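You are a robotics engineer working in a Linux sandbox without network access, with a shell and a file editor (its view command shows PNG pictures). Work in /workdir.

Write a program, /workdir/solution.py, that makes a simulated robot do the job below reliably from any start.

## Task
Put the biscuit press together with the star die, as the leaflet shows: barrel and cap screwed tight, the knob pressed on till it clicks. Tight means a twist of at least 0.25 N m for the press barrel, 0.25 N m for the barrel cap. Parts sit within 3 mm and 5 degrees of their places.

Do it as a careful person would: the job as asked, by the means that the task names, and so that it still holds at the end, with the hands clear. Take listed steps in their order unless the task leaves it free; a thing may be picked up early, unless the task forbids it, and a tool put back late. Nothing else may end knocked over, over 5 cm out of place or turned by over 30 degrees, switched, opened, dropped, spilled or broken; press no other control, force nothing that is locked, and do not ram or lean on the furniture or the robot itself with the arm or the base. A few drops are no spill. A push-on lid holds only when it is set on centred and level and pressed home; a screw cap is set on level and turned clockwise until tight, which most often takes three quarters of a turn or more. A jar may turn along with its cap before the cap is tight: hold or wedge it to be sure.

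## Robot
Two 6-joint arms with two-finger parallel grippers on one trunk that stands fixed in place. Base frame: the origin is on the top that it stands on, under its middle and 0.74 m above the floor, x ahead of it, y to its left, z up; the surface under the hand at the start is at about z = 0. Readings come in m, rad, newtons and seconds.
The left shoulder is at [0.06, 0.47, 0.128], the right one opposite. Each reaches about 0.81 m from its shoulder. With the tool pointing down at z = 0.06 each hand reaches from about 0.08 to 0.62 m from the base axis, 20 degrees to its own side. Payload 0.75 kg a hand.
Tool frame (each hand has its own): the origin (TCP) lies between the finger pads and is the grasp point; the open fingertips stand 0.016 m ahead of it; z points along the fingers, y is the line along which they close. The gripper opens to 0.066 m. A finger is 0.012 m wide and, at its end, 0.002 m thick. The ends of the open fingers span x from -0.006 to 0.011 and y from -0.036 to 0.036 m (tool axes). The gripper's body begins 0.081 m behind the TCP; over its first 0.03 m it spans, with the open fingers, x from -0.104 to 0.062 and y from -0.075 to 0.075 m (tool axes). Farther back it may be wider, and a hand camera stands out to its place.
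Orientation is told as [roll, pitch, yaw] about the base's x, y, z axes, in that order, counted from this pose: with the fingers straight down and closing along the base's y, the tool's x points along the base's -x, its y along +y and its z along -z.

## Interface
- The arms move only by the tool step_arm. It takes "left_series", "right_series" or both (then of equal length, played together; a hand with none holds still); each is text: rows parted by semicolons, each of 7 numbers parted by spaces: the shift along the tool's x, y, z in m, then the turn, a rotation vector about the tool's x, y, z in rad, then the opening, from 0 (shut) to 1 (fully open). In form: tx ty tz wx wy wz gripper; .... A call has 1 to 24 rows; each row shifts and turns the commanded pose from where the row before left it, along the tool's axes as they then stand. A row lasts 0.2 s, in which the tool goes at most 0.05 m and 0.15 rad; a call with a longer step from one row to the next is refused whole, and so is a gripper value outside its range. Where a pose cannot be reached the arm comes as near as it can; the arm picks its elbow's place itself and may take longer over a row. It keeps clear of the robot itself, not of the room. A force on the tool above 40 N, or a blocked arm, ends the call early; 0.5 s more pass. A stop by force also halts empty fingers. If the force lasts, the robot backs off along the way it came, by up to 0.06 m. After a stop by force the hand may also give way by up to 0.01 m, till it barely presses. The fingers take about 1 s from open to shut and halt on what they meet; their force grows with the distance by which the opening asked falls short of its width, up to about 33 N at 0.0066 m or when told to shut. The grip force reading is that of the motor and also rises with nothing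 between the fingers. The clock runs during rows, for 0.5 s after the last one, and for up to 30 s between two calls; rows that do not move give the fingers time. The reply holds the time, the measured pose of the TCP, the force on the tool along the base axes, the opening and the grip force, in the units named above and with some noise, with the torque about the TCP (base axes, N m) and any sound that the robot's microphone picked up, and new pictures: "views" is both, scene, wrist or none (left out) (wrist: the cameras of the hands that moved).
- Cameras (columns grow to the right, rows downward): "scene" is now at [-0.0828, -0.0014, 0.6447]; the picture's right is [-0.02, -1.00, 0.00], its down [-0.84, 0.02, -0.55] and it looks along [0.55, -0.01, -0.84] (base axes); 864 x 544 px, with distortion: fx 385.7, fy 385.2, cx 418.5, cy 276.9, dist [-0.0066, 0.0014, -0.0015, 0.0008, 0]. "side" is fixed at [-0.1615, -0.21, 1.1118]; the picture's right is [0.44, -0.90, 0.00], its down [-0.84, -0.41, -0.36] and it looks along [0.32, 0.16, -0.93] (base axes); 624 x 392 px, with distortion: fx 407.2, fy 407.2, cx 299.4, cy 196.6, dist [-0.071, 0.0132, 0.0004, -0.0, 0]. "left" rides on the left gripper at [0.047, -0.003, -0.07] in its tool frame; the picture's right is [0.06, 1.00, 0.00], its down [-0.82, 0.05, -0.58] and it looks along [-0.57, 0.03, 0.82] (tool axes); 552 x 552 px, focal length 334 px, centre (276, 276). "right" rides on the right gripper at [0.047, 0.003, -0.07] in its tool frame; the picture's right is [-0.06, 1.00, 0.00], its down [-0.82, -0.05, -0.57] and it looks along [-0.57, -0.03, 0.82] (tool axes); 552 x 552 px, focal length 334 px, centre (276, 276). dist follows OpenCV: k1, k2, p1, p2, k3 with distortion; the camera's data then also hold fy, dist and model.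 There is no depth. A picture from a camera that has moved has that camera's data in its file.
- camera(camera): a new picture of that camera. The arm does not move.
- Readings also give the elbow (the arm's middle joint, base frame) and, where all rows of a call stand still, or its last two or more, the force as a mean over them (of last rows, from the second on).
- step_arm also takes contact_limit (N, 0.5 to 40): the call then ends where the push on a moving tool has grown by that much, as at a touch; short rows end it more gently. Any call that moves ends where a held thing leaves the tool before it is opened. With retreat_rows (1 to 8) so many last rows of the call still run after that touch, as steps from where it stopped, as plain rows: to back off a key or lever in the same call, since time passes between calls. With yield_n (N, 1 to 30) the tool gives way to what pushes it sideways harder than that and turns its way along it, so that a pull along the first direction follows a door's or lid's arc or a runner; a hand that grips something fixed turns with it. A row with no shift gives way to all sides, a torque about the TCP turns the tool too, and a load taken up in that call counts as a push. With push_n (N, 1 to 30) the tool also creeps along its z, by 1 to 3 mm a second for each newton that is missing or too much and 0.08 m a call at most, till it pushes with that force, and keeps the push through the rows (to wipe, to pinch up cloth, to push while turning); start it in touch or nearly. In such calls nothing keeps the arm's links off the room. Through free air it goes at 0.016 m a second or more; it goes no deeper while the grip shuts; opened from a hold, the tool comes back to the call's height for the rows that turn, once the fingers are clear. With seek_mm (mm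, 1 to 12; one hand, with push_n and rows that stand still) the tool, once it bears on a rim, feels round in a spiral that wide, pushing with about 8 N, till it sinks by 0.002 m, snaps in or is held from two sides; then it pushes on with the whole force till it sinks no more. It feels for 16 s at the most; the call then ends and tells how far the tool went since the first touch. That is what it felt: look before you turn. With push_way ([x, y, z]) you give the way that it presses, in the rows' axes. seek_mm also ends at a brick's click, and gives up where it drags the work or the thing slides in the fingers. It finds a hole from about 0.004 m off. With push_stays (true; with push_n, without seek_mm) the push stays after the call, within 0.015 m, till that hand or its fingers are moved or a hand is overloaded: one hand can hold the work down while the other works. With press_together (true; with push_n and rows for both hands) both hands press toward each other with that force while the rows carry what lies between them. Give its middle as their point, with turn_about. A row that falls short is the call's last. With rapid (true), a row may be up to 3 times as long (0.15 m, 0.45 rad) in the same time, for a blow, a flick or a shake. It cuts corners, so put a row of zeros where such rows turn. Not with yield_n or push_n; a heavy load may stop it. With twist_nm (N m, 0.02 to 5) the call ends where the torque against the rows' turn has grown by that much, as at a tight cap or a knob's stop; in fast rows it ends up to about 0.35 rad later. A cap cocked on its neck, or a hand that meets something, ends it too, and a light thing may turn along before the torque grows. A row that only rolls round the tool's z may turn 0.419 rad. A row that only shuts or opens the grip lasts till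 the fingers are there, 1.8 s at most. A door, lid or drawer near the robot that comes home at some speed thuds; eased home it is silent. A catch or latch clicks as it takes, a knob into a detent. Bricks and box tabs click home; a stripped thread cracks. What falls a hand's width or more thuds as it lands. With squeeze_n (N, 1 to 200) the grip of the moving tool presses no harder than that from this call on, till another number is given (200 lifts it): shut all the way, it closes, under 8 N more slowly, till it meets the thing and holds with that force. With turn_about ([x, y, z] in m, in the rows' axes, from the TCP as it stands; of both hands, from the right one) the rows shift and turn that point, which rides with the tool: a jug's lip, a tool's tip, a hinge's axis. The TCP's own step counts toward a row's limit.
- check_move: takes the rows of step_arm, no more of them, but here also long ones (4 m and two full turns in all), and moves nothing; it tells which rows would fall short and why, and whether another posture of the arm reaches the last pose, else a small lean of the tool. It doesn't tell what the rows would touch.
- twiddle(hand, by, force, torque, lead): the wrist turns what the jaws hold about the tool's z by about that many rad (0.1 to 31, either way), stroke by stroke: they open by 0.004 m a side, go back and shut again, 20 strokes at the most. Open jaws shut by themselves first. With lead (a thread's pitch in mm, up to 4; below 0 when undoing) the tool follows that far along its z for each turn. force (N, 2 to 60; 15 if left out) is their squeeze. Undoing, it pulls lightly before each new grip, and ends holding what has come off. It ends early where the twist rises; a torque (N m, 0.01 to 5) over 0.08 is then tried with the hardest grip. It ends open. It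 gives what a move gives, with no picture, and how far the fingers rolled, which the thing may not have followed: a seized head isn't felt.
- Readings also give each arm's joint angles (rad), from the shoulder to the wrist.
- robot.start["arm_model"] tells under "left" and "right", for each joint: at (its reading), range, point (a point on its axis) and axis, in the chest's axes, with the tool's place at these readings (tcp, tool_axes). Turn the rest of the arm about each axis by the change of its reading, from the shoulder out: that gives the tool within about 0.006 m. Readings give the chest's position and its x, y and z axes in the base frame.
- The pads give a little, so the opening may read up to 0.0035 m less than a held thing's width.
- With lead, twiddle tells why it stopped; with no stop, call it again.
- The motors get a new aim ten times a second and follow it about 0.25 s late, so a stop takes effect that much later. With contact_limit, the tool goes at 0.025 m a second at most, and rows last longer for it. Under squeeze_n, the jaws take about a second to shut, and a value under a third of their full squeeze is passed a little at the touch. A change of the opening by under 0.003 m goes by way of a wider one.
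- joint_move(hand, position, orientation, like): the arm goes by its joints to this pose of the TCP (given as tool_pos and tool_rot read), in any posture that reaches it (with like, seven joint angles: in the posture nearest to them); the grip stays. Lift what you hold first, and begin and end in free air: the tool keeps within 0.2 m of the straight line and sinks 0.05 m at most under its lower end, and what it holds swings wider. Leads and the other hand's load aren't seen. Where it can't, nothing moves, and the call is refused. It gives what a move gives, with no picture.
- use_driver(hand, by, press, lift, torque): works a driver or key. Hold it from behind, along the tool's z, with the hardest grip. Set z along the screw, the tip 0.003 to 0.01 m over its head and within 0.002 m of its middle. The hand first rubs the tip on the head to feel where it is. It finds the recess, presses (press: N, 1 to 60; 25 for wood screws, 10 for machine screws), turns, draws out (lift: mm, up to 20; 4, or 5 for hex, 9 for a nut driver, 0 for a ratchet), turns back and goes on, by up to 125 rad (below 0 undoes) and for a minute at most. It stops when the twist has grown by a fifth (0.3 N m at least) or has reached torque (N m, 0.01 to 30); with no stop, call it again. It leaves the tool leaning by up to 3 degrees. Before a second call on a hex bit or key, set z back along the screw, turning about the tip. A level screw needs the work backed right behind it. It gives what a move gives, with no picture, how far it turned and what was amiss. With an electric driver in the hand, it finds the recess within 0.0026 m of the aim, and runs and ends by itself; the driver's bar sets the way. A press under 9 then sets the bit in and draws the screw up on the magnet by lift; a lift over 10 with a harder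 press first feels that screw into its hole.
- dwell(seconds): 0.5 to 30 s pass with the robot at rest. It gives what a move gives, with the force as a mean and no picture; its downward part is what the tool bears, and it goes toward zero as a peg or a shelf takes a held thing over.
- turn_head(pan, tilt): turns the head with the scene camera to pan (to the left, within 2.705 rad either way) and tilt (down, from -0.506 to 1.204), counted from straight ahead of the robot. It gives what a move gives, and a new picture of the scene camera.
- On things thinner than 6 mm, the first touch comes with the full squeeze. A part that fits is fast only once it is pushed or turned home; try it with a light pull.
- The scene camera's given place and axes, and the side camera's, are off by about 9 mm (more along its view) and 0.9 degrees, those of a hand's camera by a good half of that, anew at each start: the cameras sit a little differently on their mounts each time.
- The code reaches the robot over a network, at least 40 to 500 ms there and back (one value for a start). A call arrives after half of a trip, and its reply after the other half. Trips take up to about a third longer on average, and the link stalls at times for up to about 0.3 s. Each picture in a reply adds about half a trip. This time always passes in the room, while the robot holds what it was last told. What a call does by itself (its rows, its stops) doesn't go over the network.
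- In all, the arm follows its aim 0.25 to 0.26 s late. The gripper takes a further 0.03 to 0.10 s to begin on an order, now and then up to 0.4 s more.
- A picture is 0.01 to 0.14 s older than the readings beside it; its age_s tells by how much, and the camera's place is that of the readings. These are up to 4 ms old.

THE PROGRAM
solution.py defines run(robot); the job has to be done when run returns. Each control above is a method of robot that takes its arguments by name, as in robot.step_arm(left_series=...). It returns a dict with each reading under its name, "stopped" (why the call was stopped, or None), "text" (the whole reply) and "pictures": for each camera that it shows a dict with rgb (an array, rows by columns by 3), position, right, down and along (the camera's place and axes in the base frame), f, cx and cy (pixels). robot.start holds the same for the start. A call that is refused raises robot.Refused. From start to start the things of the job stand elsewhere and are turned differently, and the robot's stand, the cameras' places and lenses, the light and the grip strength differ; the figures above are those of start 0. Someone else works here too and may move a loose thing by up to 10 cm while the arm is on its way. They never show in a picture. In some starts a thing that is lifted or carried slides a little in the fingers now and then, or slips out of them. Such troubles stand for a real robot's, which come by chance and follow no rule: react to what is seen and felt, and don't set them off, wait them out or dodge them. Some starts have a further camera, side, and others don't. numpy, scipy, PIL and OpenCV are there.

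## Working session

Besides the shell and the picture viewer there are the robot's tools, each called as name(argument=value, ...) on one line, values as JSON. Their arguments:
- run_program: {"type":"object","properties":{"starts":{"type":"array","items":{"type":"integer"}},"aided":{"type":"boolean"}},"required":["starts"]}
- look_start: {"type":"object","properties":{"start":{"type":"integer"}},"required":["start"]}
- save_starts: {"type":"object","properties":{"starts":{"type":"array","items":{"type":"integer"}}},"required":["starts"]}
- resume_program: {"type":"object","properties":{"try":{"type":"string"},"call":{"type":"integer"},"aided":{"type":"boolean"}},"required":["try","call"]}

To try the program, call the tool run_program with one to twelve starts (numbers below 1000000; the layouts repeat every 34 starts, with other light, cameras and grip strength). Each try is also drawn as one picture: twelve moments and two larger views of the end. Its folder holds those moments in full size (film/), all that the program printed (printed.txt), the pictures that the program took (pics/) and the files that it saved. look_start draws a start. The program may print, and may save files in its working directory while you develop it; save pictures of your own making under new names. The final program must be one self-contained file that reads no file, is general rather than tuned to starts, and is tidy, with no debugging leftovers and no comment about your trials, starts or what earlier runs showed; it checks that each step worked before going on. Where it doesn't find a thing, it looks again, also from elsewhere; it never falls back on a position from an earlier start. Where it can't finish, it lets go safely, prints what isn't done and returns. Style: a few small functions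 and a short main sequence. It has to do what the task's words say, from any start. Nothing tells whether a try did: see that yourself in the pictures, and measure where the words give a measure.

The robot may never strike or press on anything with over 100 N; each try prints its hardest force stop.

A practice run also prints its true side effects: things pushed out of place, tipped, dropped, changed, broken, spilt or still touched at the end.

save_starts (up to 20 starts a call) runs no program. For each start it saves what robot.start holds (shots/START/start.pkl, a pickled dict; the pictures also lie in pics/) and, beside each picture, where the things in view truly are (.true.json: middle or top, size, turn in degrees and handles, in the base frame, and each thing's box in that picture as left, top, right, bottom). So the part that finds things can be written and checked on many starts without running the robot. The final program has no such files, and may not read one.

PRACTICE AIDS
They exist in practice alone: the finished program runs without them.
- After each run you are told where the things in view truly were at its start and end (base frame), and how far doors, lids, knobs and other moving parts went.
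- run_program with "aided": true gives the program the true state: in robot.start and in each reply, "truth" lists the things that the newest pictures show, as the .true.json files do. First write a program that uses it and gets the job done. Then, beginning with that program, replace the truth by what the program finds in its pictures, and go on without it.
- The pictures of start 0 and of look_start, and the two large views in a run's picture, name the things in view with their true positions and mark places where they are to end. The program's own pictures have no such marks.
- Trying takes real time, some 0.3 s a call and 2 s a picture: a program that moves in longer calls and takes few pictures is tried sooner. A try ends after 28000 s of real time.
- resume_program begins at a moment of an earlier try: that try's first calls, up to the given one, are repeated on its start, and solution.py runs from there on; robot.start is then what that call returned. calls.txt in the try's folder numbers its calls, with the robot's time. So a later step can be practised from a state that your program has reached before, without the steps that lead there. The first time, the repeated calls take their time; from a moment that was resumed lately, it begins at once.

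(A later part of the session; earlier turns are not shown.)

View /workdir/runs/068_start251/film.png

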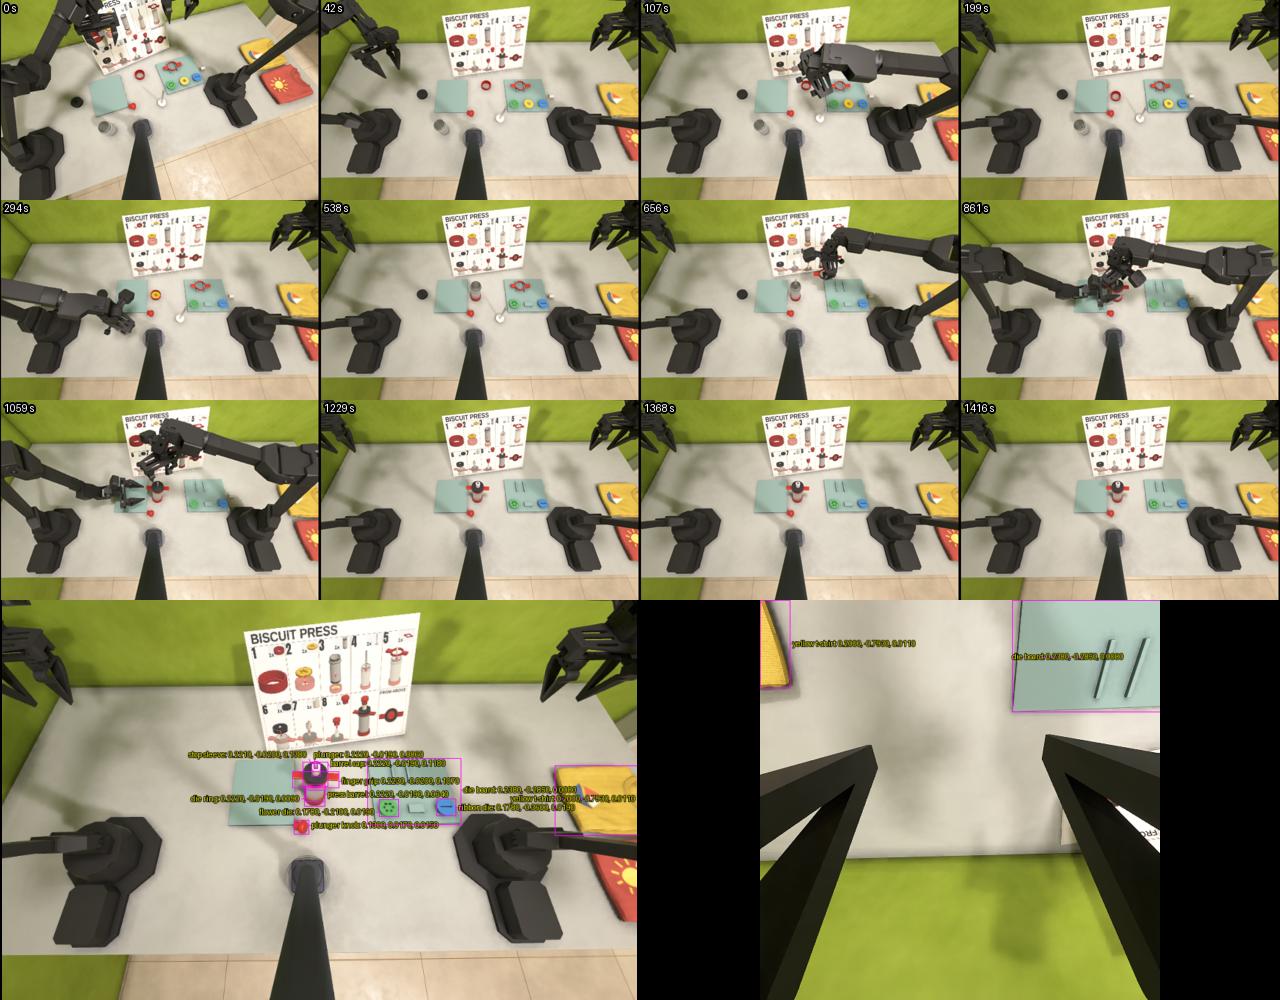

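```bash
cd /workdir; sed -n 520,1000p solution.py
```

```text
    def solve(self, tool, near=np.zeros(6)):
        return joints_for(self.hand, inverse(self.base(self.errors)) @ tool, near + self.errors[:6]) - self.errors[:6]

    @property
    def joints(self):
        """The joint readings, made finer by the reading of the tool's position."""
        rough = np.delete(self.reading("joint angles"), 2) * JOINT_SIGNS[self.hand]
        position, slope = slopes(lambda joints: tool_pose(self.hand, joints)[:3, 3], rough)
        return rough + np.linalg.pinv(slope) @ (self.reading("tool_pos") - position)

    @property
    def tool(self):
        return self.true_pose(self.joints)

    def swing(self, goal):
        """Goes straight to these joint angles."""
        start = self.joints
        stops = np.linspace(start, goal, int(np.max(abs(goal - start) / [0.6, 0.6, 0.6, 1, 1, 2])) + 2)
        for joints in [*filter(usable, stops[1:-1]), goal]:
            tool = tool_pose(self.hand, joints)
            try:
                self.call("joint_move", hand=self.hand, position=tool[:3, 3].tolist(),
                          orientation=Rotation.from_matrix(tool[:3, :3] @ DOWN).as_euler("xyz").tolist(),
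                          like=np.insert(joints * JOINT_SIGNS[self.hand], 2, 0).tolist())
            except Refusal:
                self.follow(np.linspace(self.joints, joints, 16)[1:], 0.5)

    def series(self, rows):
        lines = [" ".join(f"{x:.6f}" for x in [*row, self.opening / FULL_OPENING]) for row in rows]
        return {f"{self.hand}_series": "; ".join(lines)}

    def admits(self, tool):
        """Whether the robot, which keeps the arm well off its own body, has a little room to spare at this pose."""
        tool = shift(unit(SHOULDER[self.hand] * [1, 1, -1] - tool[:3, 3]) * 5 * MM) @ tool
        step = inverse(tool_pose(self.hand, self.joints)) @ tool_pose(self.hand, self.solve(tool))
        return "no clear posture" not in self.robot.check_move(**self.series([row_for(step)]))["text"]

    def play(self, rows, **options):
        for first in range(0, len(rows), 24):
            stopped = self.call("step_arm", **self.series(rows[first:first + 24]), **options)
            if stopped:
                return stopped
        return None

    def follow(self, path, pace=1.0):
        """Takes the tool through the poses of these joint angles."""
        rows, last = [], tool_pose(self.hand, self.joints)
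        for joints in path:
            start, end = last, tool_pose(self.hand, joints)
            way = difference(start, end)
            count = int(max(norm(way[:3]) / 0.03, norm(way[3:]) / 0.13) / pace) + 1
            for share in np.arange(1, count + 1) / count:
                rows.append(row_for(inverse(last) @ between(start, end, share)))
                last = between(start, end, share)
        self.play(rows)

    def line(self, target, pace=0.5):
        start, joints = self.tool, self.joints
        count = int(norm(difference(start, target)) / 0.1) + 1
        self.follow([self.solve(between(start, target, (k + 1) / count), joints) for k in range(count)], pace)

    def hover(self, target):
        """Comes down to the target with the slack of shoulder and elbow taken up."""
        self.line(shift(Z * 0.015) @ target)
        self.follow([self.joints - SLACK, self.joints], 0.5)
        self.line(target, 0.3)

    def creep(self, target, point=np.zeros(3), way=-Z, least=1.5 * MM, push=4.0):
        """Goes to the target in small steps and keeps a point of the tool in line; something in the way ends it.

        Returns the distance that is left.
        """
        unanswered, forces = 0.0, []
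        while True:
            miss = apply(target, point) - apply(self.tool, point)
            left = miss @ way
            forces.append(-self.reading("wrist_force") @ way)
            if left < 0.4 * MM or unanswered > 5 * MM or (unanswered > 0 and forces[-1] > np.median(forces) + push):
                return left
            step = np.clip(left / 4, least, 8 * MM)
            self.line(shift(0.6 * (miss - left * way) + step * way) @ self.tool, 1)
            gone = left - (apply(target, point) - apply(self.tool, point)) @ way
            unanswered = max(0, unanswered + min(step, 2 * MM) - 2.5 * max(gone, 0))

    def seek(self):
        """Presses lightly downward and feels round till the load sinks in."""
        self.play([np.zeros(6)] * 3, push_n=6, seek_mm=4, push_way=(-self.tool[2, :3]).tolist(), may_stop=True)

    def ease(self, bearable=3):
        """Takes the weight of the arm off what it rests on."""
        for _ in range(8):
            if self.reading("wrist_force")[2] < bearable:
                break
            self.line(shift(Z * min(self.reading("wrist_force")[2] - 1, 15) * 0.6 * MM) @ self.tool, 1)

    def grip(self, width):
        self.opening = min(width, FULL_OPENING)
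        self.play([np.zeros(6)])

    def view(self, picture):
        view = View(picture)
        view.joints, view.camera = self.joints, self.camera(self.joints)
        for finger in fingers(self.reading("width")):
            view.cover(apply(self.tool, finger), 6)
        return view

    def look(self):
        self.call("dwell", seconds=0.5)
        return self.view(self.robot.camera(camera=self.hand)["pictures"][self.hand])

    @property
    def gripped(self):
        return next(iter(self.load))

    @property
    def held(self):
        return self.load[self.gripped]

    def carried(self, tool):
        return {name: tool @ held for name, held in self.load.items()}

    def blocks(self):
        """The corners of convex blocks that hold the hand and the forearm."""
        frames = self.base(self.errors) @ link_frames(self.hand, self.joints + self.errors[:6])
        cube = corners(*[(-0.035, 0.035)] * 3)
        joints = [frames[2][:3, 3], frames[4][:3, 3], apply(self.tool, -0.14 * Z)]
        return ([apply(self.tool, block) for block in HAND_BLOCKS + fingers(self.reading("width"))]
                + [np.vstack([cube + start, cube + end]) for start, end in chain(*joints)])


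# ---------------------------------------------------------------- keeping clear

def solid(points):
    """The planes that bound the convex hull of these points, with further ones that blunt its sharp edges."""
    ways = unit(np.delete(corners(*[(-1, 0, 1)] * 3), 13, 0))
    planes = np.vstack([ConvexHull(points).equations, np.c_[ways, -(points @ ways.T).max(0)]])
    return np.unique(planes.round(6), axis=0)


def column(centres, radius):
    """Points on level circles about these centres."""
    return np.vstack([radius * heading(np.arange(12) * np.pi / 6) + centre for centre in centres])


FLOOR = np.array([[0, 0, 1, 3 * MM]])
TRUNK = [column([[0, 0, 0], [0, 0, 0.045]], 0.048), column([[0, 0, 0.04], [-0.16, 0, 0.55]], 0.03)]
TRUNK += [column(corners([back, 0.06], [y], [0, top]), radius)
          for y in (0.47, -0.47) for back, radius, top in ((-0.1, 0.122, 0.034), (0.05, 0.092, 0.15))]
SAG = 12 * MM


class Room:
    """The free room of one arm among convex solids, with its fingers this far apart and a load in them."""

    def __init__(self, arm, solids, width=FULL_OPENING, load=()):
        self.arm, self.planes = arm, np.vstack(solids).astype(np.float32)
        self.firsts = np.cumsum([0] + [len(planes) for planes in solids[:-1]])
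        points, needs = hand_balls(round(width, 3))
        self.points = np.vstack([points, *load])
        self.needs = np.r_[needs, np.full(len(self.points) - len(points), 2 * MM), [45 * MM] * 10]

    def distances(self, points, sag=0.0):
        """For each solid, about how far each point lies outside it, if it may sink by sag."""
        offsets = self.planes[:, 3:] - sag * np.maximum(self.planes[:, 2:3], 0)
        return np.maximum.reduceat(self.planes[:, :3] @ points.T.astype(np.float32) + offsets, self.firsts)

    def gaps(self, joints, sag=0.0):
        """The room that is to spare toward each solid."""
        frames = self.arm.base(self.arm.errors) @ link_frames(self.arm.hand, joints + self.arm.errors[:6])
        forearm = np.linspace(frames[2][:3, 3], frames[4][:3, 3], 10)
        return (self.distances(np.vstack([apply(frames[-1], self.points), forearm]), sag) - self.needs).min(1)

    def clearance(self, joints):
        """The room that is to spare in a quick move, in which the arm sags."""
        return self.gaps(joints, SAG).min()

    def posture(self, tool, near=np.zeros(6)):
        """The joint angles for a tool pose, or None where it is out of reach or the wrist nearly straight."""
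        joints = self.arm.solve(tool, near)
        return joints if usable(joints) else None

    def strain(self, tool, retreat):
        """How cramped it is to come to a tool pose from a point that far off; infinite where it cannot be done."""
        joints, worst = np.zeros(6), 0.0
        for share in np.linspace(0, 1, 3 + int(norm(retreat) / 0.05)):
            joints = self.posture(shift(retreat * share) @ tool, joints)
            gaps = -np.ones(1) if joints is None else self.gaps(joints)
            if gaps.min() < -3.5 * MM:
                return np.inf
            limits = np.r_[joints - JOINT_LOW, JOINT_HIGH - joints, abs(joints[4]) - STRAIGHT_WRIST]
            worst = max(worst, np.exp(-gaps / 0.008).sum() + np.exp(-limits / 0.2).sum() + 0.1 * joints[3] ** 2)
        return worst

    def route(self, start, goal, margin):
        """Postures that lead from start to goal and keep this clearance, except close to those two; or None."""
        ends, random = [(end, self.gaps(end, SAG) - MM) for end in (start, goal)], np.random.default_rng(0)

        def clear(joints):
            needs = np.min([gaps + 0.03 * max(norm(joints - end) - 0.15, 0) for end, gaps in ends], 0)
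            return np.all(self.gaps(joints, SAG) > np.minimum(needs, margin))

        def free(a, b):
            count = int(np.max(abs(b - a) / [1, 1, 1, 2, 2, 4]) / 0.025) + 2
            return usable(b) and all(map(clear, np.linspace(a, b, count)))

        if free(start, goal):
            return [goal]
        trees = [[start]], [[goal]]
        steps = [*np.outer([-0.12, -0.25, -0.45], np.eye(6)[1]), *random.normal([0, -0.15, 0, 0, 0, 0], 0.2, (150, 6))]
        for (count, step), side in itertools.product(enumerate(steps), (0, 1)):
            branch = trees[side][0 if count < 40 else random.integers(len(trees[side]))]
            if free(branch[-1], branch[-1] + step):
                trees[side].append(branch + [branch[-1] + step])
                for other in trees[1 - side][:4] + trees[1 - side][4:][-3:]:
                    out, back = (other, trees[side][-1]) if side else (trees[side][-1], other)
                    if free(out[-1], back[-1]):
                        return out[1:] + back[::-1]
        return None

    def travel(self, goal):
        """Swings to these joint angles, going round what is in the way."""
        for margin in (15 * MM, 5 * MM, -5 * MM) if goal is not None and self.gaps(goal).min() > -6 * MM else ():
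            path = self.route(self.arm.joints, goal, margin)
            if path:
                for joints in path:
                    self.arm.swing(joints)
                return
        raise Trouble(f"the {self.arm.hand} arm finds no free way")


# ---------------------------------------------------------------- calibration on the boards

BOARD_SIZES = np.array([[0.2, 0.22], [0.2, 0.17]])
BOARD_TOP, BOARD_ROUNDING = 8 * MM, 2 * MM
ARM_DOUBTS = np.r_[0.03, 0.012, 0.012, 0.07, 0.03, 0.05, [0.004] * 3, [0.006] * 3, [0.004] * 3, [0.008] * 3]
DOUBTS = np.r_[ARM_DOUBTS, ARM_DOUBTS, [0.008] * 3, [0.015] * 3, [0.02, 0.02, 0.1] * 2]


def tealness(view):
    """Higher on the boards than on the table, also where glare fades them, and not a number on other colours."""
    red, green, blue = np.moveaxis(view.rgb + 4, -1, 0)
    teal = np.log(green / red) * np.interp(green, (225, 260), (1, 2.5)).astype(np.float32)
    teal[(green < 45) | (blue < green / 2) | (teal < -0.35) | (teal > 0.55) | (view.covered > 0)] = np.nan
    return teal


def find_boards(view):
    """The rough place (x, y, yaw) of each board."""
    grid = corners(np.arange(-0.1, 0.65, 0.004), np.arange(-0.6, 0.6, 0.004), [BOARD_TOP]).reshape(-1, 300, 3)
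    teal = sample(tealness(view), view.project(grid), np.nan)
    plan = np.nan_to_num(np.clip((teal - np.nanpercentile(teal, 30)) / 0.08 - 1, -1, 1))
    window, yaws = corners(*[np.arange(-45, 46) * 0.004] * 2, [0]).reshape(91, 91, 3), np.arange(-30, 31, 3) * DEG
    peaks = []
    for size in BOARD_SIZES:
        outsides = [(abs(window @ turn(Z * yaw))[..., :2] - size / 2).max(-1) for yaw in yaws]
        scores = np.array([cv2.filter2D(plan, -1, -np.sign(out) * (abs(out) < 0.024), borderType=cv2.BORDER_CONSTANT)
                           for out in outsides])
        best = scores.max(0)
        peak = (best == cv2.dilate(best, np.ones((15, 15)))) & (best > best.max() / 4)
        peaks.append(np.c_[best[peak], grid[peak][:, :2], yaws[scores.argmax(0)[peak]]])
    pairs = [np.array(pair) for pair in itertools.product(*peaks) if norm(np.subtract(*pair)[1:3]) > 0.18]
    if not pairs:
        raise Trouble("the boards are not to be seen")
    return max(pairs, key=lambda pair: pair[:, 0].sum())[:, 1:]


def board_edges(boards, eye):
    """Points where the sight lines graze the boards' far edges, and the ways out over those edges."""
    points, outs = [], []
    for board, size in zip(boards, BOARD_SIZES):
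        for out, along in ((X, Y), (-X, Y), (Y, X), (-Y, X)):
            edge = (out + np.outer(np.linspace(-0.9, 0.9, 20), along)) * np.r_[size / 2, 0]
            points.append(apply(level(*board, BOARD_TOP), edge))
            outs.append(np.tile(turn(Z * board[2]) @ out, (20, 1)))
    points, outs = np.vstack(points), np.vstack(outs)
    ahead, below = ((points - eye) * outs).sum(1, keepdims=True), eye[2] - BOARD_TOP
    return points + BOARD_ROUNDING * (unit(outs * below + Z * ahead) - outs - Z), outs, ahead[:, 0] > 0.003


def measure_boards(view, boards, reach):
    """Which of the boards' edge points are found within reach pixels, where, and the edges' normals."""
    points, outs, far = board_edges(boards, view.camera[:3, 3])
    pixels, normals = view.across(points, np.cross(outs, Z))
    normals *= np.sign((normals * (view.project(points + outs * MM) - pixels)).sum(1, keepdims=True))
    offsets = np.arange(-reach - 4, reach + 5)[:, None]
    profile = sample(tealness(view), pixels[:, None] + normals[:, None] * offsets, np.nan)
    windows = np.lib.stride_tricks.sliding_window_view(profile, 9, axis=1)
    drop = np.nan_to_num(windows[..., :4].mean(2) - windows[..., 5:].mean(2))
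    best = windows[np.arange(len(points)), drop.argmax(1)]
    inside, outside = best[:, :3].mean(1), best[:, 6:].mean(1)
    fine = (best[:, 2:7].sum(1) - 5 * outside) / (inside - outside + 1e-9) - 2.5
    found = (drop.max(1) > 0.1) & (abs(fine) < 1.5) & (far | (reach > 10))
    return found, (pixels + normals * (drop.argmax(1) - reach + fine)[:, None])[found], normals[found]


def adjust(arms, scene, views, boards):
    """Finds the errors of the arms and of the scene camera, and the boards' places, that explain the pictures.

    Returns the boards' places and the median miss in pixels for each camera.
    """
    x, given = np.zeros(len(DOUBTS)), scene.camera
    cameras = [(scene, 2, lambda x: given @ nudge(x[36:42]))]
    cameras += [(view, k, lambda x, k=k, view=view: arms[k].camera(view.joints, x[18 * k:18 * k + 18]))
                for k in range(2) for view in views[k]]
    for reach in (60, 40, 25, 15, 8, 5, 3, 3, 3):
        matrix, pull, misses = np.diag(DOUBTS ** -2), -x / DOUBTS ** 2, [[], [], []]
        for view, k, camera in cameras:
            view.camera = camera(x)
            found, pixels, normals = measure_boards(view, boards + x[42:].reshape(2, 3), reach)

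            def offsets(x):
                points = board_edges(boards + x[42:].reshape(2, 3), view.camera[:3, 3])[0][found]
                return ((view.project(points, camera(x)) - pixels) * normals).sum(1)

            miss, slope = slopes(offsets, x)
            spread = max(reach / 3 - 0.6, 0.4)
            weight = 1 / (spread ** 2 + miss ** 2) / 4
            matrix += slope.T @ (slope * weight[:, None])
            pull -= slope.T @ (miss * weight)
            misses[k] += list(abs(miss))
        x = x + np.linalg.solve(matrix, pull)
    for view, _, camera in cameras:
        view.camera = camera(x)
    arms[0].errors, arms[1].errors = x[:18], x[18:36]
    return boards + x[42:].reshape(2, 3), [np.median(miss) if len(miss) > 20 else np.inf for miss in misses]


def board_views(room, boards, count, random):
    """Pictures of the boards from many postures of an arm."""
    arm, view, postures = room.arm, room.arm.look(), []
    for _ in range(5000):
        place = [random.uniform(0.08, 0.42), np.sign(SHOULDER[arm.hand][1]) * random.uniform(-0.1, 0.42), 0.235]
        slant = turn(heading(random.uniform(0, 2 * np.pi)) * random.uniform(10, 45) * DEG)
        joints = room.posture(pose(slant @ tool_rotation(random.uniform(0, 2 * np.pi)), place))
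        if joints is not None and abs(joints[3]) < 1.1 and len(postures) < count and room.clearance(joints) > 0.015:
            camera = arm.camera(joints)
            points, outs, far = board_edges(boards, camera[:3, 3])
            seen = far & view.shows(view.project(points, camera)) & (norm(points - camera[:3, 3]) < 0.55)
            if abs(outs[seen, :2]).sum(0).min() > 16:
                postures.append(joints)
    views = []
    for joints in sorted(postures, key=lambda joints: joints[5]):
        room.travel(joints)
        views.append(arm.look())
    room.travel(arm.home)
    return views


def back_wall(boards, gap):
    return np.array([[-1, 0, 0, boards[:, 0].mean() + gap]])


def calibrate(robot, arms, gaze, random):
    """Calibrates both arms and the scene camera; returns the boards' places and the pictures, the scene's first."""
    for arm in arms:
        arm.errors = np.zeros(18)
        arm.swing(arm.home)
    scene = View(robot.turn_head(pan=gaze[0], tilt=gaze[1])["pictures"]["scene"])
    boards = find_boards(scene)
    slope = np.vstack([corners([0.09, 0.4], [-0.5, 0.5], [0]), corners([0.2, 0.4], [-0.5, 0.5], [0.28])])
    behind = solid(slope + X * boards[:, 0].mean())
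    solids = [FLOOR - [0, 0, 0, 0.165], behind, back_wall(boards, 0.36)] + [solid(points) for points in TRUNK]
    views = [board_views(Room(arm, solids), boards, 12, random) for arm in arms]
    boards, misses = adjust(arms, scene, views, boards)
    if max(misses) > 0.5:
        raise Trouble("the pictures of the boards do not agree")
    return boards, [scene] + [view for pair in zip(*views) for view in pair]


# ---------------------------------------------------------------- finding things

COLOURS = {  # lower and upper bounds of log(red / green), log(blue / green) and the brightest channel
    "red": ([0.4, -0.6, 0], [3, 0.3, 999]), "yellow": ([-0.15, -4, 120], [0.45, -0.45, 999]),
    "green": ([-3, -3, 60], [-0.28, -0.33, 999]), "blue": ([-3, 0.1, 60], [0, 3, 999]),
    "black": ([-0.3, -0.5, 0], [0.35, 0.3, 125]), "plain": ([-0.3, -0.5, 40], [0.35, 0.2, 999])}
FOUND = 0.5


def find_leaflet(views, boards):
    """The pose of the leaflet, which stands behind the boards, and the share of its outline that shows."""
    shifts = corners(np.arange(0.06, 0.24, 0.003), np.arange(-0.15, 0.2, 0.003), [0])
    tries = []
    for yaw in np.arange(-18, 19, 1.5) * DEG:
        guess = level(*boards[:, :2].mean(0), yaw)
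        scores = scan(LEAFLET, views[:1], guess, shifts)
        tries.append((scores.max(), shift(shifts[scores.argmax()]) @ guess))
    guess = max(tries, key=lambda item: item[0])[1]
    return fit(LEAFLET, best_views(LEAFLET, views, guess), guess, [0.004, 0.004, 0.001, 0, 0, 0.02], guess)


def coloured(view, colour):
    ratios = np.log((view.rgb[..., ::2] + 4) / (view.rgb[..., 1:2] + 4))
    features, (low, high) = np.dstack([ratios, view.rgb.max(-1)]), COLOURS[colour]
    return np.maximum(((features > low) & (features < high)).all(-1), view.covered / np.float32(2))


def proposals(shape, view, rotations, spots):
    """The likeliest poses of a part that rests, turned in one of these ways, on one of these spots."""
    colour, found, cells = coloured(view, shape.colour), [], {}
    edges = (view.edge_maps.max(0) * (1 - view.covered) > 128).astype(np.uint8)
    pixels, scale = view.project(spots + Z * 0.015), norm(spots - view.camera[:3, 3]) / view.focal[0]
    gaps = sample(cv2.distanceTransform(1 - edges, cv2.DIST_L2, 3), pixels, 1000) * scale
    spots = spots[gaps < shape.corners[:, 0].max() + 5 * MM]
    probes = shape.skin(6 * MM)
    probes = probes[::len(probes) // 16]
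    for rotation in rotations:
        offset = shape.resting(rotation)[:3, 3]
        places = spots[sample(colour, view.project(spots[:, None] + offset + probes @ rotation.T), 0).mean(1) > 0.55]
        tiles = view.project(places) // 90 @ [1, 100]
        for tile in np.unique(tiles):
            here = places[tiles == tile]
            scores = scan(shape, [view], pose(rotation, here.mean(0) + offset), here - here.mean(0))
            for _ in range(3):
                best = here[scores.argmax()]
                found.append((scores.max(), tuple(best // 0.03), pose(rotation, best + offset)))
                scores[norm(here - best) < 0.015] = 0
    for _, cell, place in sorted(found, key=lambda item: -item[0]):
        cells.setdefault(cell, []).append(place)
    return [place for places in list(cells.values())[:50] for place in places[:4]]


def best_views(shape, views, place, count=6):
    """Those views that show the whole part largest."""
    def worth(view):
        return view.shows(view.project(apply(place, shape.hull))).mean() ** 2 / norm(view.camera[:3, 3] - place[:3, 3])
    return sorted(views, key=worth)[-count:]


def search(shape, views, spots, height):
    """The pose of a part that may lie on any of these spots or stand this high above them, or None."""
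    lying = [turn(Z * yaw * DEG) @ turn(Y * tilt * DEG) for tilt in shape.tilts for yaw in range(0, 360, 12)]
    results = [(None, FOUND)]
    for count, (view, (rotations, up)) in enumerate(itertools.product(views, (([np.eye(3)], height), (lying, 0)))):
        tries = []
        for guess in proposals(shape, view, rotations, spots + Z * up):
            ray = view.camera[:3, 3] - apply(guess, shape.middle)
            shifts = corners(*[[-1.5, 0, 1.5]] * 2, np.arange(-4, 13, 2)) @ [X, Y, ray / ray[2]] * MM
            near = best_views(shape, views, guess)
            scores = scan(shape, near, guess, shifts)
            tries.append((scores.max(), shift(shifts[scores.argmax()]) @ guess, near))
        for _, guess, near in sorted(tries, key=lambda item: -item[0])[:5]:
            middle = shift(apply(guess, shape.middle))
            place, share = fit(shape, near, guess, [0.004] * 3 + [0.1] * 3, middle, coarse=(6, 4, 3))
            if norm((spots - apply(place, shape.middle))[:, :2]).min() < 3 * MM:
                results.append((place, share))
        if best_match(results)[1] > 0.75 - 0.01 * count:
            break
    return best_match(results)[0]


# ---------------------------------------------------------------- the table and what is on it

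SEARCH_ORDER = ["die", "flower die", "ribbon die", "grip", "cap", "barrel", "plunger", "ring", "knob", "sleeve"]
GAZES = [(0.0, 1.13), (0.1, 1.05), (-0.1, 1.2)]  # the head's pan and tilt
FALLEN = 10 * DEG
SPARES, CONCENTRIC, REVERSIBLE = ["flower die", "ribbon die"], ["ring", "barrel", "grip", "cap"], ["sleeve"]
STANDS = [corners((-71, -49), (y - 11, y + 11), (0, 13)) * MM for y in (-75, 0, 75)]
STANDS += [corners((12, 88), (y - 3, y + 3), (0, 13)) * MM for y in (6, 44)]


def part_solids(parts):
    """Convex solids that hold these parts; a finger grip that is up on the press may swing round."""
    solids = []
    for name, place in parts.items():
        hull = SHAPES[name].hull
        radius = norm(hull[:, :2])
        if name == "grip" and place[2, 3] > 0.05:
            solids.append(solid(apply(place, column([0 * Z, 6 * MM * Z], 56 * MM))))
            continue
        pieces = {"plunger": [hull[:, 2] < 0.02, radius < 0.005], "grip": [abs(hull[:, 0]) < 0.011, radius < 0.0305]}
        solids += [solid(apply(place, hull[piece])) for piece in pieces.get(name, [radius >= 0])]
    return solids


def top_of(name, place):
    return apply(place, 2 * SHAPES[name].middle)


def either_way(name, place):
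    """Of a part whose two ends are alike, the pose with its top up or toward the nearer shoulder."""
    if name in REVERSIBLE and place[:3, 2] @ (unit(nearer_shoulder(place) - place[:3, 3]) * [1, 1, 0] + Z) < 0:
```

```bash
cd /workdir && sed -n 1000,1400p solution.py
```

```text
    if name in REVERSIBLE and place[:3, 2] @ (unit(nearer_shoulder(place) - place[:3, 3]) * [1, 1, 0] + Z) < 0:
        return pose(place[:3, :3] @ DOWN, top_of(name, place))
    return place


def screens(*groups):
    return [(SHAPES[name], place) for parts in groups for name, place in parts.items()]


class Bench:
    """The arms, the things that stay put, the poses of the parts, and which of those are on the press."""

    def __init__(self, robot):
        readings = dict(robot.start)
        self.robot, self.random, self.gazes = robot, np.random.default_rng(0), itertools.cycle(GAZES)
        self.arms = [Arm(robot, hand, readings) for hand in SHOULDER]
        self.fixtures, self.parts, self.origins, self.press, self.failed = [], {}, {}, [], []

    def set_up(self):
        """Calibrates the arms, maps the things that stay put and finds the parts."""
        self.boards, views = calibrate(self.robot, self.arms, next(self.gazes), self.random)
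        leaflet, share = find_leaflet(views, self.boards)
        if share < FOUND:
            raise Trouble("the leaflet is not to be seen")
        self.scene_camera, sheet = views[0].camera, apply(leaflet, LEAFLET.hull)
        blocks = [np.vstack([sheet, sheet + X * 0.3])] + TRUNK
        blocks += [apply(level(*self.boards[0]), stand) for stand in STANDS]
        blocks += [apply(level(*board), corners((-1, 1), (-1, 1), (0, 1)) * [*size / 2, BOARD_TOP - 3 * MM])
                   for board, size in zip(self.boards, BOARD_SIZES)]
        self.fixtures = [FLOOR, back_wall(self.boards, 0.38)] + [solid(block) for block in blocks]
        self.find(SEARCH_ORDER, views)

    def everything(self):
        """The poses of all parts, the carried ones too."""
        return {**self.parts, **{name: place for arm in self.arms for name, place in arm.carried(arm.tool).items()}}

    def room(self, arm, without=(), width=None):
        """The room of an arm with its load, leaving out the parts that it is meant to touch."""
        other = self.arms[arm is self.arms[0]]
        parts = {name: place for name, place in self.everything().items() if name not in [*without, *arm.load]}
        solids = self.fixtures + part_solids(parts) + [solid(block) for block in other.blocks()]
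        load = [apply(held, SHAPES[name].skin(8 * MM)) for name, held in arm.load.items() if name not in without]
        return Room(arm, solids, float(arm.reading("width")) if width is None else width, load)

    def off_boards(self, points):
        """How far the points lie outside each board."""
        return np.array([(abs(apply(inverse(level(*board)), points))[:, :2] - size / 2).max(1)
                         for board, size in zip(self.boards, BOARD_SIZES)])

    def ground(self, xs, ys):
        """A grid of points on the table and the boards, and how far they are from the wall, leaflet and robot."""
        spots = corners(xs, ys, [0])
        spots[:, 2] = BOARD_TOP * (self.off_boards(spots).min(0) < 0)
        room = Room(self.arms[0], self.fixtures[1:len(TRUNK) + 3])
        return spots, np.hstack([room.distances(row + Z * 0.015) for row in np.split(spots, len(xs))])

    def height(self, name):
        """How far above the press's foot one of its parts sits."""
        return norm((self.parts[name] - self.parts["ring"])[:3, 3])

    def unit_of(self, name):
        """A part and those that come along when it is lifted."""
        return [name] + [other for other in self.press if name in self.press and other != name]

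    def press_top(self):
        return max(top_of(name, self.parts[name])[2] for name in self.press)

    def over_press(self, place):
        return bool(self.press) and "ring" in self.parts and norm((place - self.parts["ring"])[:2, 3]) < 0.02

    def lodged(self, name):
        return name in self.parts and self.over_press(self.parts[name])

    def record(self, name, place):
        """Notes where a part is; the whole press follows any of its close-fitting parts."""
        if name in self.press and name in CONCENTRIC:
            standing = abs((place - self.parts[name])[2, 3]) < 8 * MM and lean(place) < FALLEN
            for other in set(self.press) - {name}:
                slide, fall = shift([*(place - self.parts[other])[:2, 3], 0]), place @ inverse(self.parts[name])
                self.parts[other] = (slide if standing else fall) @ self.parts[other]
        self.parts[name] = place

    def sight(self, name, views, doubt):
        """Measures a part's pose anew from pictures of its place; the newest one must still show it there."""
        guess, shape = self.parts[name], SHAPES[name]
        for view in views:
            view.screens = screens(self.parts, view.carried)
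        place, share = locate(shape, views, guess, doubt, shift(top_of(name, guess)))
        if share < FOUND or fit(shape, views[-1:], place, np.zeros(6), place)[1] < FOUND - 0.1:
            raise Trouble(f"the {name} is not where it was expected", name)
        self.record(name, place)
        return place

    def still_there(self, name, views, least):
        """Whether at least this share of a part's outline shows where the part was last seen."""
        if name not in self.parts:
            return False
        shape, place = SHAPES[name], self.parts[name]
        views = best_views(shape, views, place, 4)
        for view in views:
            view.screens = screens(self.parts)
        return fit(shape, views, place, [0.001] * 3 + [0.01] * 3, shift(place[:3, 3]))[1] > least

    def find(self, names, views):
        """Searches the whole table for these parts."""
        spots, free = self.ground(np.arange(-0.14, 0.68, 0.003), np.arange(-0.56, 0.56, 0.003))
        spots = spots[(free[:2].min(0) > 0.012) & (free.min(0) > -0.015)]
        for name in sorted(SEARCH_ORDER, key=names.__contains__):
            if name in names:
                place = search(SHAPES[name], views, spots, self.height(name) if name in self.press else 0)
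                if place is not None:
                    self.record(name, either_way(name, place))
                elif name in self.press:
                    raise Trouble("the press is not to be seen")
                else:
                    self.parts.pop(name, None)
            for view in views if name in self.parts and name not in self.press else ():
                view.cover(apply(self.parts[name], SHAPES[name].hull), 1)

    def park(self):
        for arm in self.arms:
            if abs(arm.joints - arm.home).max() > 0.1:
                self.room(arm).travel(arm.home)

    def survey(self, suspect):
        """Checks with the arms parked that every part is where it was, and looks for those that are not.

        A part that was let go over the press is left to the closer check of its own step.
        """
        self.park()
        views = [View(self.robot.camera(camera="scene")["pictures"]["scene"])]
        views[0].camera = self.scene_camera
        top = [name for name in self.press if name in CONCENTRIC][-1:]
        loose = [name for name in SEARCH_ORDER if name not in self.press and (name in self.parts or name not in SPARES)]
        lodged = list(filter(self.lodged, loose))
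        lost = [name for name in top + loose
                if name == suspect or not (name in lodged or self.still_there(name, views, 0.45))]
        if lost:
            for arm in self.arms:
                views += board_views(Room(arm, [FLOOR - [0, 0, 0, 0.18]] + self.fixtures), self.boards, 5, self.random)
            lost = [name for name in lost if not self.still_there(name, views, 0.65)]
            for view in views:
                view.screens = []
            self.find(lost, views)


# ---------------------------------------------------------------- choosing grasps and places

SLIGHT, STEEP = (0, 15, -15, 30, -30), (45, -45, 55, -55, 70, -70, 85, -85)
GRASPS = {  # the contact's height on the part and distance ahead of the TCP, the width there, the tilts from its axis
    "ring": [(10, 9, 56, SLIGHT)],
    "die": [(2.5, 13.5, 47, SLIGHT[:3])],
    "barrel": [(93.5, 3, 54, SLIGHT), (58, 9, 47, STEEP[2:])],
    "plunger": [(130, 11, 9, (0, 15, -15, -55, -70, -85)), (130, 11, 9, (-30, -45))],
    "grip": [(3, 10, 60, SLIGHT), (3.5, 13.5, 60, SLIGHT[:3])],
    "cap": [(11.5, 9, 55, SLIGHT)],
    "sleeve": [(12, 10, 20, SLIGHT + STEEP)],
    "knob": [(21.5, 8, 33, (15, 30)), (21.5, 8, 33, SLIGHT + STEEP), (7, 8, 23, (135, -135))],
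}
PLAY, APPROACH, BACK = 14 * MM, 45 * MM, 80 * MM
STROKE = (-2.7, 2.5)  # the range of the wrist's roll that is used for screwing
TIGHT = 0.25  # N m


def hold(height, ahead, azimuth=0.0, tilt=0):
    """The tool's pose in a part's frame; height and ahead are in mm, the tilt in degrees."""
    return pose(tool_rotation(azimuth, tilt * DEG), Z * height * MM) @ shift([-1.5 * MM, 0, -ahead * MM])


def azimuths(name):
    return np.arange(0, 360, 180 if name == "grip" else 15) * DEG


def way_in(tool):
    """The steepest way down that runs between the fingers."""
    return unit(tool[:3, 1] * tool[2, 1] - Z)


def cheapest(options, name):
    cost, *choice = min(options, key=lambda option: option[0], default=[np.inf])
    if cost == np.inf:
        raise NoRoom(name)
    return choice


def drawback(bench, tool):
    """What speaks against a grasp: one finger lower than the other, and that a like one has failed."""
    failures = sum(norm(difference(tool, other) * [20, 20, 20, 1, 1, 1]) < 0.7 for other in bench.failed)
    return 3 * tool[2, 1] ** 2 + (3 * failures if failures < 2 else np.inf)


def plan_grasp(bench, name, place, goals, rise):
    """The arm, the hold and its width with which a part is best brought from a place down onto one of the goals."""
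    lifted, options = apply(shift(Z * 8 * MM) @ place, SHAPES[name].skin(8 * MM)), []
    if bench.room(bench.arms[0], [name] + bench.press).distances(lifted)[len(bench.fixtures):].min() < -2 * MM:
        raise NoRoom(name)
    upward = np.pi / 2 if name == "grip" else np.arctan2(place[2, 1], place[2, 0])
    for arm, (rank, (height, ahead, width, tilts)) in itertools.product(bench.arms, enumerate(GRASPS[name])):
        opening = min(width * MM + PLAY, FULL_OPENING)
        here, there = bench.room(arm, [name], opening), bench.room(arm, bench.unit_of(name), opening)
        for tilt in tilts:
            holds = [hold(height, ahead, upward + azimuth, tilt) for azimuth in azimuths(name)]
            picks = [(here.strain(tool, -way_in(tool) * (APPROACH + 0.02)) + drawback(bench, tool), grasp)
                     for tool, grasp in zip(place @ holds, holds) if tool[2, 2] < -0.5 and abs(tool[2, 1]) < 0.55]
            if goals and min((cost for cost, _ in picks), default=np.inf) < np.inf:
                put = min(there.strain(goal @ grasp, Z * rise) for goal in goals for grasp in holds)
                options += [(cost + put + abs(tilt) / 60 + rank, arm, grasp, width * MM) for cost, grasp in picks]
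    for cost, arm, grasp, width in sorted(options, key=lambda option: option[0])[:40]:
        if cost < np.inf and arm.admits(place @ grasp):
            return arm, grasp, width
    raise NoRoom(name)


def can_move(bench, name, place, goals):
    try:
        return bool(plan_grasp(bench, name, place, goals, APPROACH))
    except NoRoom:
        return False


def plan_put(bench, arm, goals, rise):
    """The pose, of these or turned about their axes, to which the gripped part is best brought from above."""
    room = bench.room(arm, arm.load, min(arm.reading("width") + PLAY, FULL_OPENING))
    goals = [goal @ level(0, 0, azimuth) for goal in goals for azimuth in azimuths(arm.gripped)]
    return cheapest([(room.strain(goal @ inverse(arm.held), Z * rise), goal) for goal in goals], arm.gripped)[0]


def turning_hold(arm, name, place):
    """The straight hold on a part that leaves the wrist a whole stroke to turn."""
    height, ahead = GRASPS[name][0][:2]
    return hold(height, ahead, arm.solve(place @ hold(height, ahead))[5] - STROKE[0])


def plan_turning(bench, name, moves, side):
    """Which arm turns a part, which one holds the press, how the press is moved for that, and the side hold."""
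    options, place = [], bench.parts[name]
    for (worker, helper), move in itertools.product((bench.arms, bench.arms[::-1]), moves):
        above, beside = bench.room(worker, bench.press, FULL_OPENING), bench.room(helper, bench.press, FULL_OPENING)
        cost = sum(above.strain(at @ turning_hold(worker, name, at), Z * rise)
                   for at, rise in ((place, APPROACH + 0.02), (move @ place, 0.01)))
        for azimuth in np.arange(0, 360, 7.5) * DEG:
            grasp = hold(*side[:2], azimuth, side[2])
            tool = shift((move @ bench.parts["ring"])[:3, 3]) @ grasp
            options.append((cost + beside.strain(tool, -tool[:3, 2] * BACK), worker, helper, move, grasp))
    return cheapest(options, name)


def spacing(spots, name, place):
    """How far the spots are from a part, as seen from above."""
    points = apply(place, SHAPES[name].skin(15 * MM))
    return norm(spots[:, None, :2] - points[:, :2]).min(1)


def flat_spots(bench):
    """Spots on the bare table or the plain board, their distances from tall fixtures and from each shoulder."""
    spots, free = bench.ground(np.arange(0, 0.5, 0.01), np.arange(-0.4, 0.401, 0.01))
    outside, free = bench.off_boards(spots), free.min(0)
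    good = (outside[0] > 0.04) & (abs(outside[1]) > 0.04) & (free > 0.05)
    return spots[good], free[good], np.array([norm((spots[good] - at)[:, :2]) for at in SHOULDER.values()])


def choose_site(bench):
    """The spot that both arms reach and where the press has the most room."""
    spots, free, reach = flat_spots(bench)
    cost = np.exp((reach.max(0) - 0.515) / 0.015) + np.exp((0.07 - free) / 0.015)
    for name, place in bench.parts.items():
        if name != "ring" and name not in bench.press:
            crowding = np.exp((0.07 - spacing(spots, name, place)) / 0.02)
            cost += crowding if name in SPARES + ["die", "grip"] else np.minimum(crowding, 1.5)
    return spots[cost.argmin()]


def lying_on(spot, name):
    """The pose of a part that lies on this spot with its top toward the nearer shoulder."""
    shape, way = SHAPES[name], nearer_shoulder(spot) - spot[:3, 3]
    return spot @ shape.resting(turn(Z * np.arctan2(way[1], way[0])) @ turn(Y * shape.tilts[0] * DEG))


def parking_spots(bench, name, count=4):
    """A few poses away from everything else in which a part may be stood."""
    spots, free, reach = flat_spots(bench)
    site = bench.parts["ring"][:3, 3] if bench.press and "ring" in bench.parts else choose_site(bench)
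    room = np.min([free, norm(spots - site) - 0.06] + [spacing(spots, *item) for item in bench.parts.items()
                                                       if item[0] != name], 0)
    carry, goals = norm(spots - bench.everything()[name][:3, 3]), []
    cost = np.exp((0.08 - room) / 0.02) + ((reach.min(0) - 0.38) / 0.2) ** 2 + carry
    for _ in range(count):
        goals.append(shift(spots[cost.argmin()]))
        cost[norm(spots - goals[-1][:3, 3]) < 0.1] = np.inf
    return goals


# ---------------------------------------------------------------- picking, placing and turning

HELD = np.array([0.0015, 0.0006, 0.0015, 0.01, 0.03, 0.01])
RELEASED = np.array([0.001, 0.0025, 0.001, 0.02, 0.02, 0.01])
LOOSE = np.array([0.003, 0.003, 0.001, 0.02, 0.02, 0.02])
STANDING = np.array([0.002, 0.002, 0.001, 0.004, 0.004, 0.02])


def measure_load(arm, view):
    """Finds anew how the load sits in the fingers, where it may have slid and turned."""
    place, share = locate(SHAPES[arm.gripped], [view], arm.tool @ arm.held, HELD, arm.tool @ shift(Z * 8 * MM))
    if share < FOUND - 0.1:
        raise Trouble(f"the {arm.gripped} is not seen in the hand")
    arm.load = arm.carried(inverse(arm.tool) @ place @ inverse(arm.held))


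def inspect(bench, arm, names, tool):
    """Pictures of these parts from two places near this tool pose from which much of them shows."""
    room, view, options, views = bench.room(arm), arm.view(bench.robot.start["pictures"][arm.hand]), [], []
    for offset in corners(*[np.arange(-3, 4) * 0.03] * 2, (0.02, 0.05)):
        joints = room.posture(shift(offset) @ tool, arm.solve(tool))
        if joints is not None and room.clearance(joints) > 0.01:
            view.camera, view.screens = arm.camera(joints), screens(bench.parts, arm.carried(shift(offset) @ tool))
            shown = [view.shows(view.outline(SHAPES[name], bench.parts[name], 4)[1]).sum() for name in names]
            options.append((-np.prod(shown) ** (1 / len(names)) * (1 - 3 * norm(offset)), offset, joints))
    best, joints = cheapest(options, names[0])
    others = [option for option in options if norm(option[1] - best) > 0.055] or options
    for joints in (cheapest(others, names[0])[1], joints):
        bench.room(arm).travel(joints)
        views.append(arm.look())
        if arm.load:
            measure_load(arm, views[-1])
        views[-1].carried = arm.carried(arm.tool)
    return views


def look_down(bench, names, point):
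    """Pictures of these parts that the nearer hand takes from above a point."""
    arm = min(bench.arms, key=lambda arm: norm(arm.tool[:3, 3] - point))
    way = point - SHOULDER[arm.hand]
    arm.grip(FULL_OPENING)
    return inspect(bench, arm, names, pose(tool_rotation(np.arctan2(way[1], way[0])), point + Z * APPROACH))


def come_over(bench, arm, tool):
    room = bench.room(arm)
    room.travel(room.posture(shift(Z * 0.015) @ tool, arm.solve(tool)))
    arm.hover(tool)


def clasp(arm, name, width):
    arm.grip(0)
    if not -6 * MM < arm.reading("width") - width < 3 * MM:
        raise Trouble(f"the fingers did not close on the {name}", name)


def take_hold(bench, arm, name, grasp, width):
    """Looks at a part from close by, brings the fingers round it and shuts them."""
    way = way_in(bench.parts[name] @ grasp)
    arm.grip(FULL_OPENING)
    views = inspect(bench, arm, [name], shift(-way * APPROACH) @ bench.parts[name] @ grasp)
    tool = bench.sight(name, views, STANDING if name in bench.press else LOOSE) @ grasp
    arm.grip(width + PLAY)
    come_over(bench, arm, shift(-way * APPROACH) @ tool)
    if arm.creep(tool, Z * 0.01, way) > min(1.7 * SHAPES[name].middle[2], 6 * MM):
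        raise Trouble(f"the fingers did not get to the {name}", name)
    arm.ease(9)
    clasp(arm, name, width)


def withdraw(bench, arm):
    """Lifts a part that is over the press straight up till it is clear of it."""
    place = arm.tool @ arm.held
    if bench.over_press(place):
        arm.line(shift(Z * max(bench.press_top() + 0.03 - place[2, 3], 0)) @ arm.tool, 0.3)


def lift(bench, arm, name):
    """Lifts the gripped part clear and measures how it is held."""
    place = bench.parts[name]
    arm.load = {part: inverse(arm.tool) @ bench.parts.pop(part) for part in bench.unit_of(name)}
    if bench.over_press(place):
        withdraw(bench, arm)
    else:
        bench.origins[name] = place
        arm.line(shift(-way_in(arm.tool) * 0.05) @ arm.tool)
    measure_load(arm, arm.look())


def fetch(bench, name, goals, rise):
    """Picks a part up so that it can be brought to one of the goals; returns the arm."""
    if name not in bench.parts:
        raise Trouble(f"the {name} is not to be seen")
    arm, grasp, width = plan_grasp(bench, name, bench.parts[name], goals, rise)
    bench.failed.append(bench.parts[name] @ grasp)
    take_hold(bench, arm, name, grasp, width)
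    lift(bench, arm, name)
    bench.failed.pop()
    return arm


def poise(bench, arm, goal):
    """Brings the load to this pose in the air, and again if it is seen to have slid."""
    for _ in range(3):
        come_over(bench, arm, goal @ inverse(arm.held))
        measure_load(arm, arm.look())
        if lean(inverse(goal) @ arm.tool @ arm.held) < 1.5 * DEG:
            break
```

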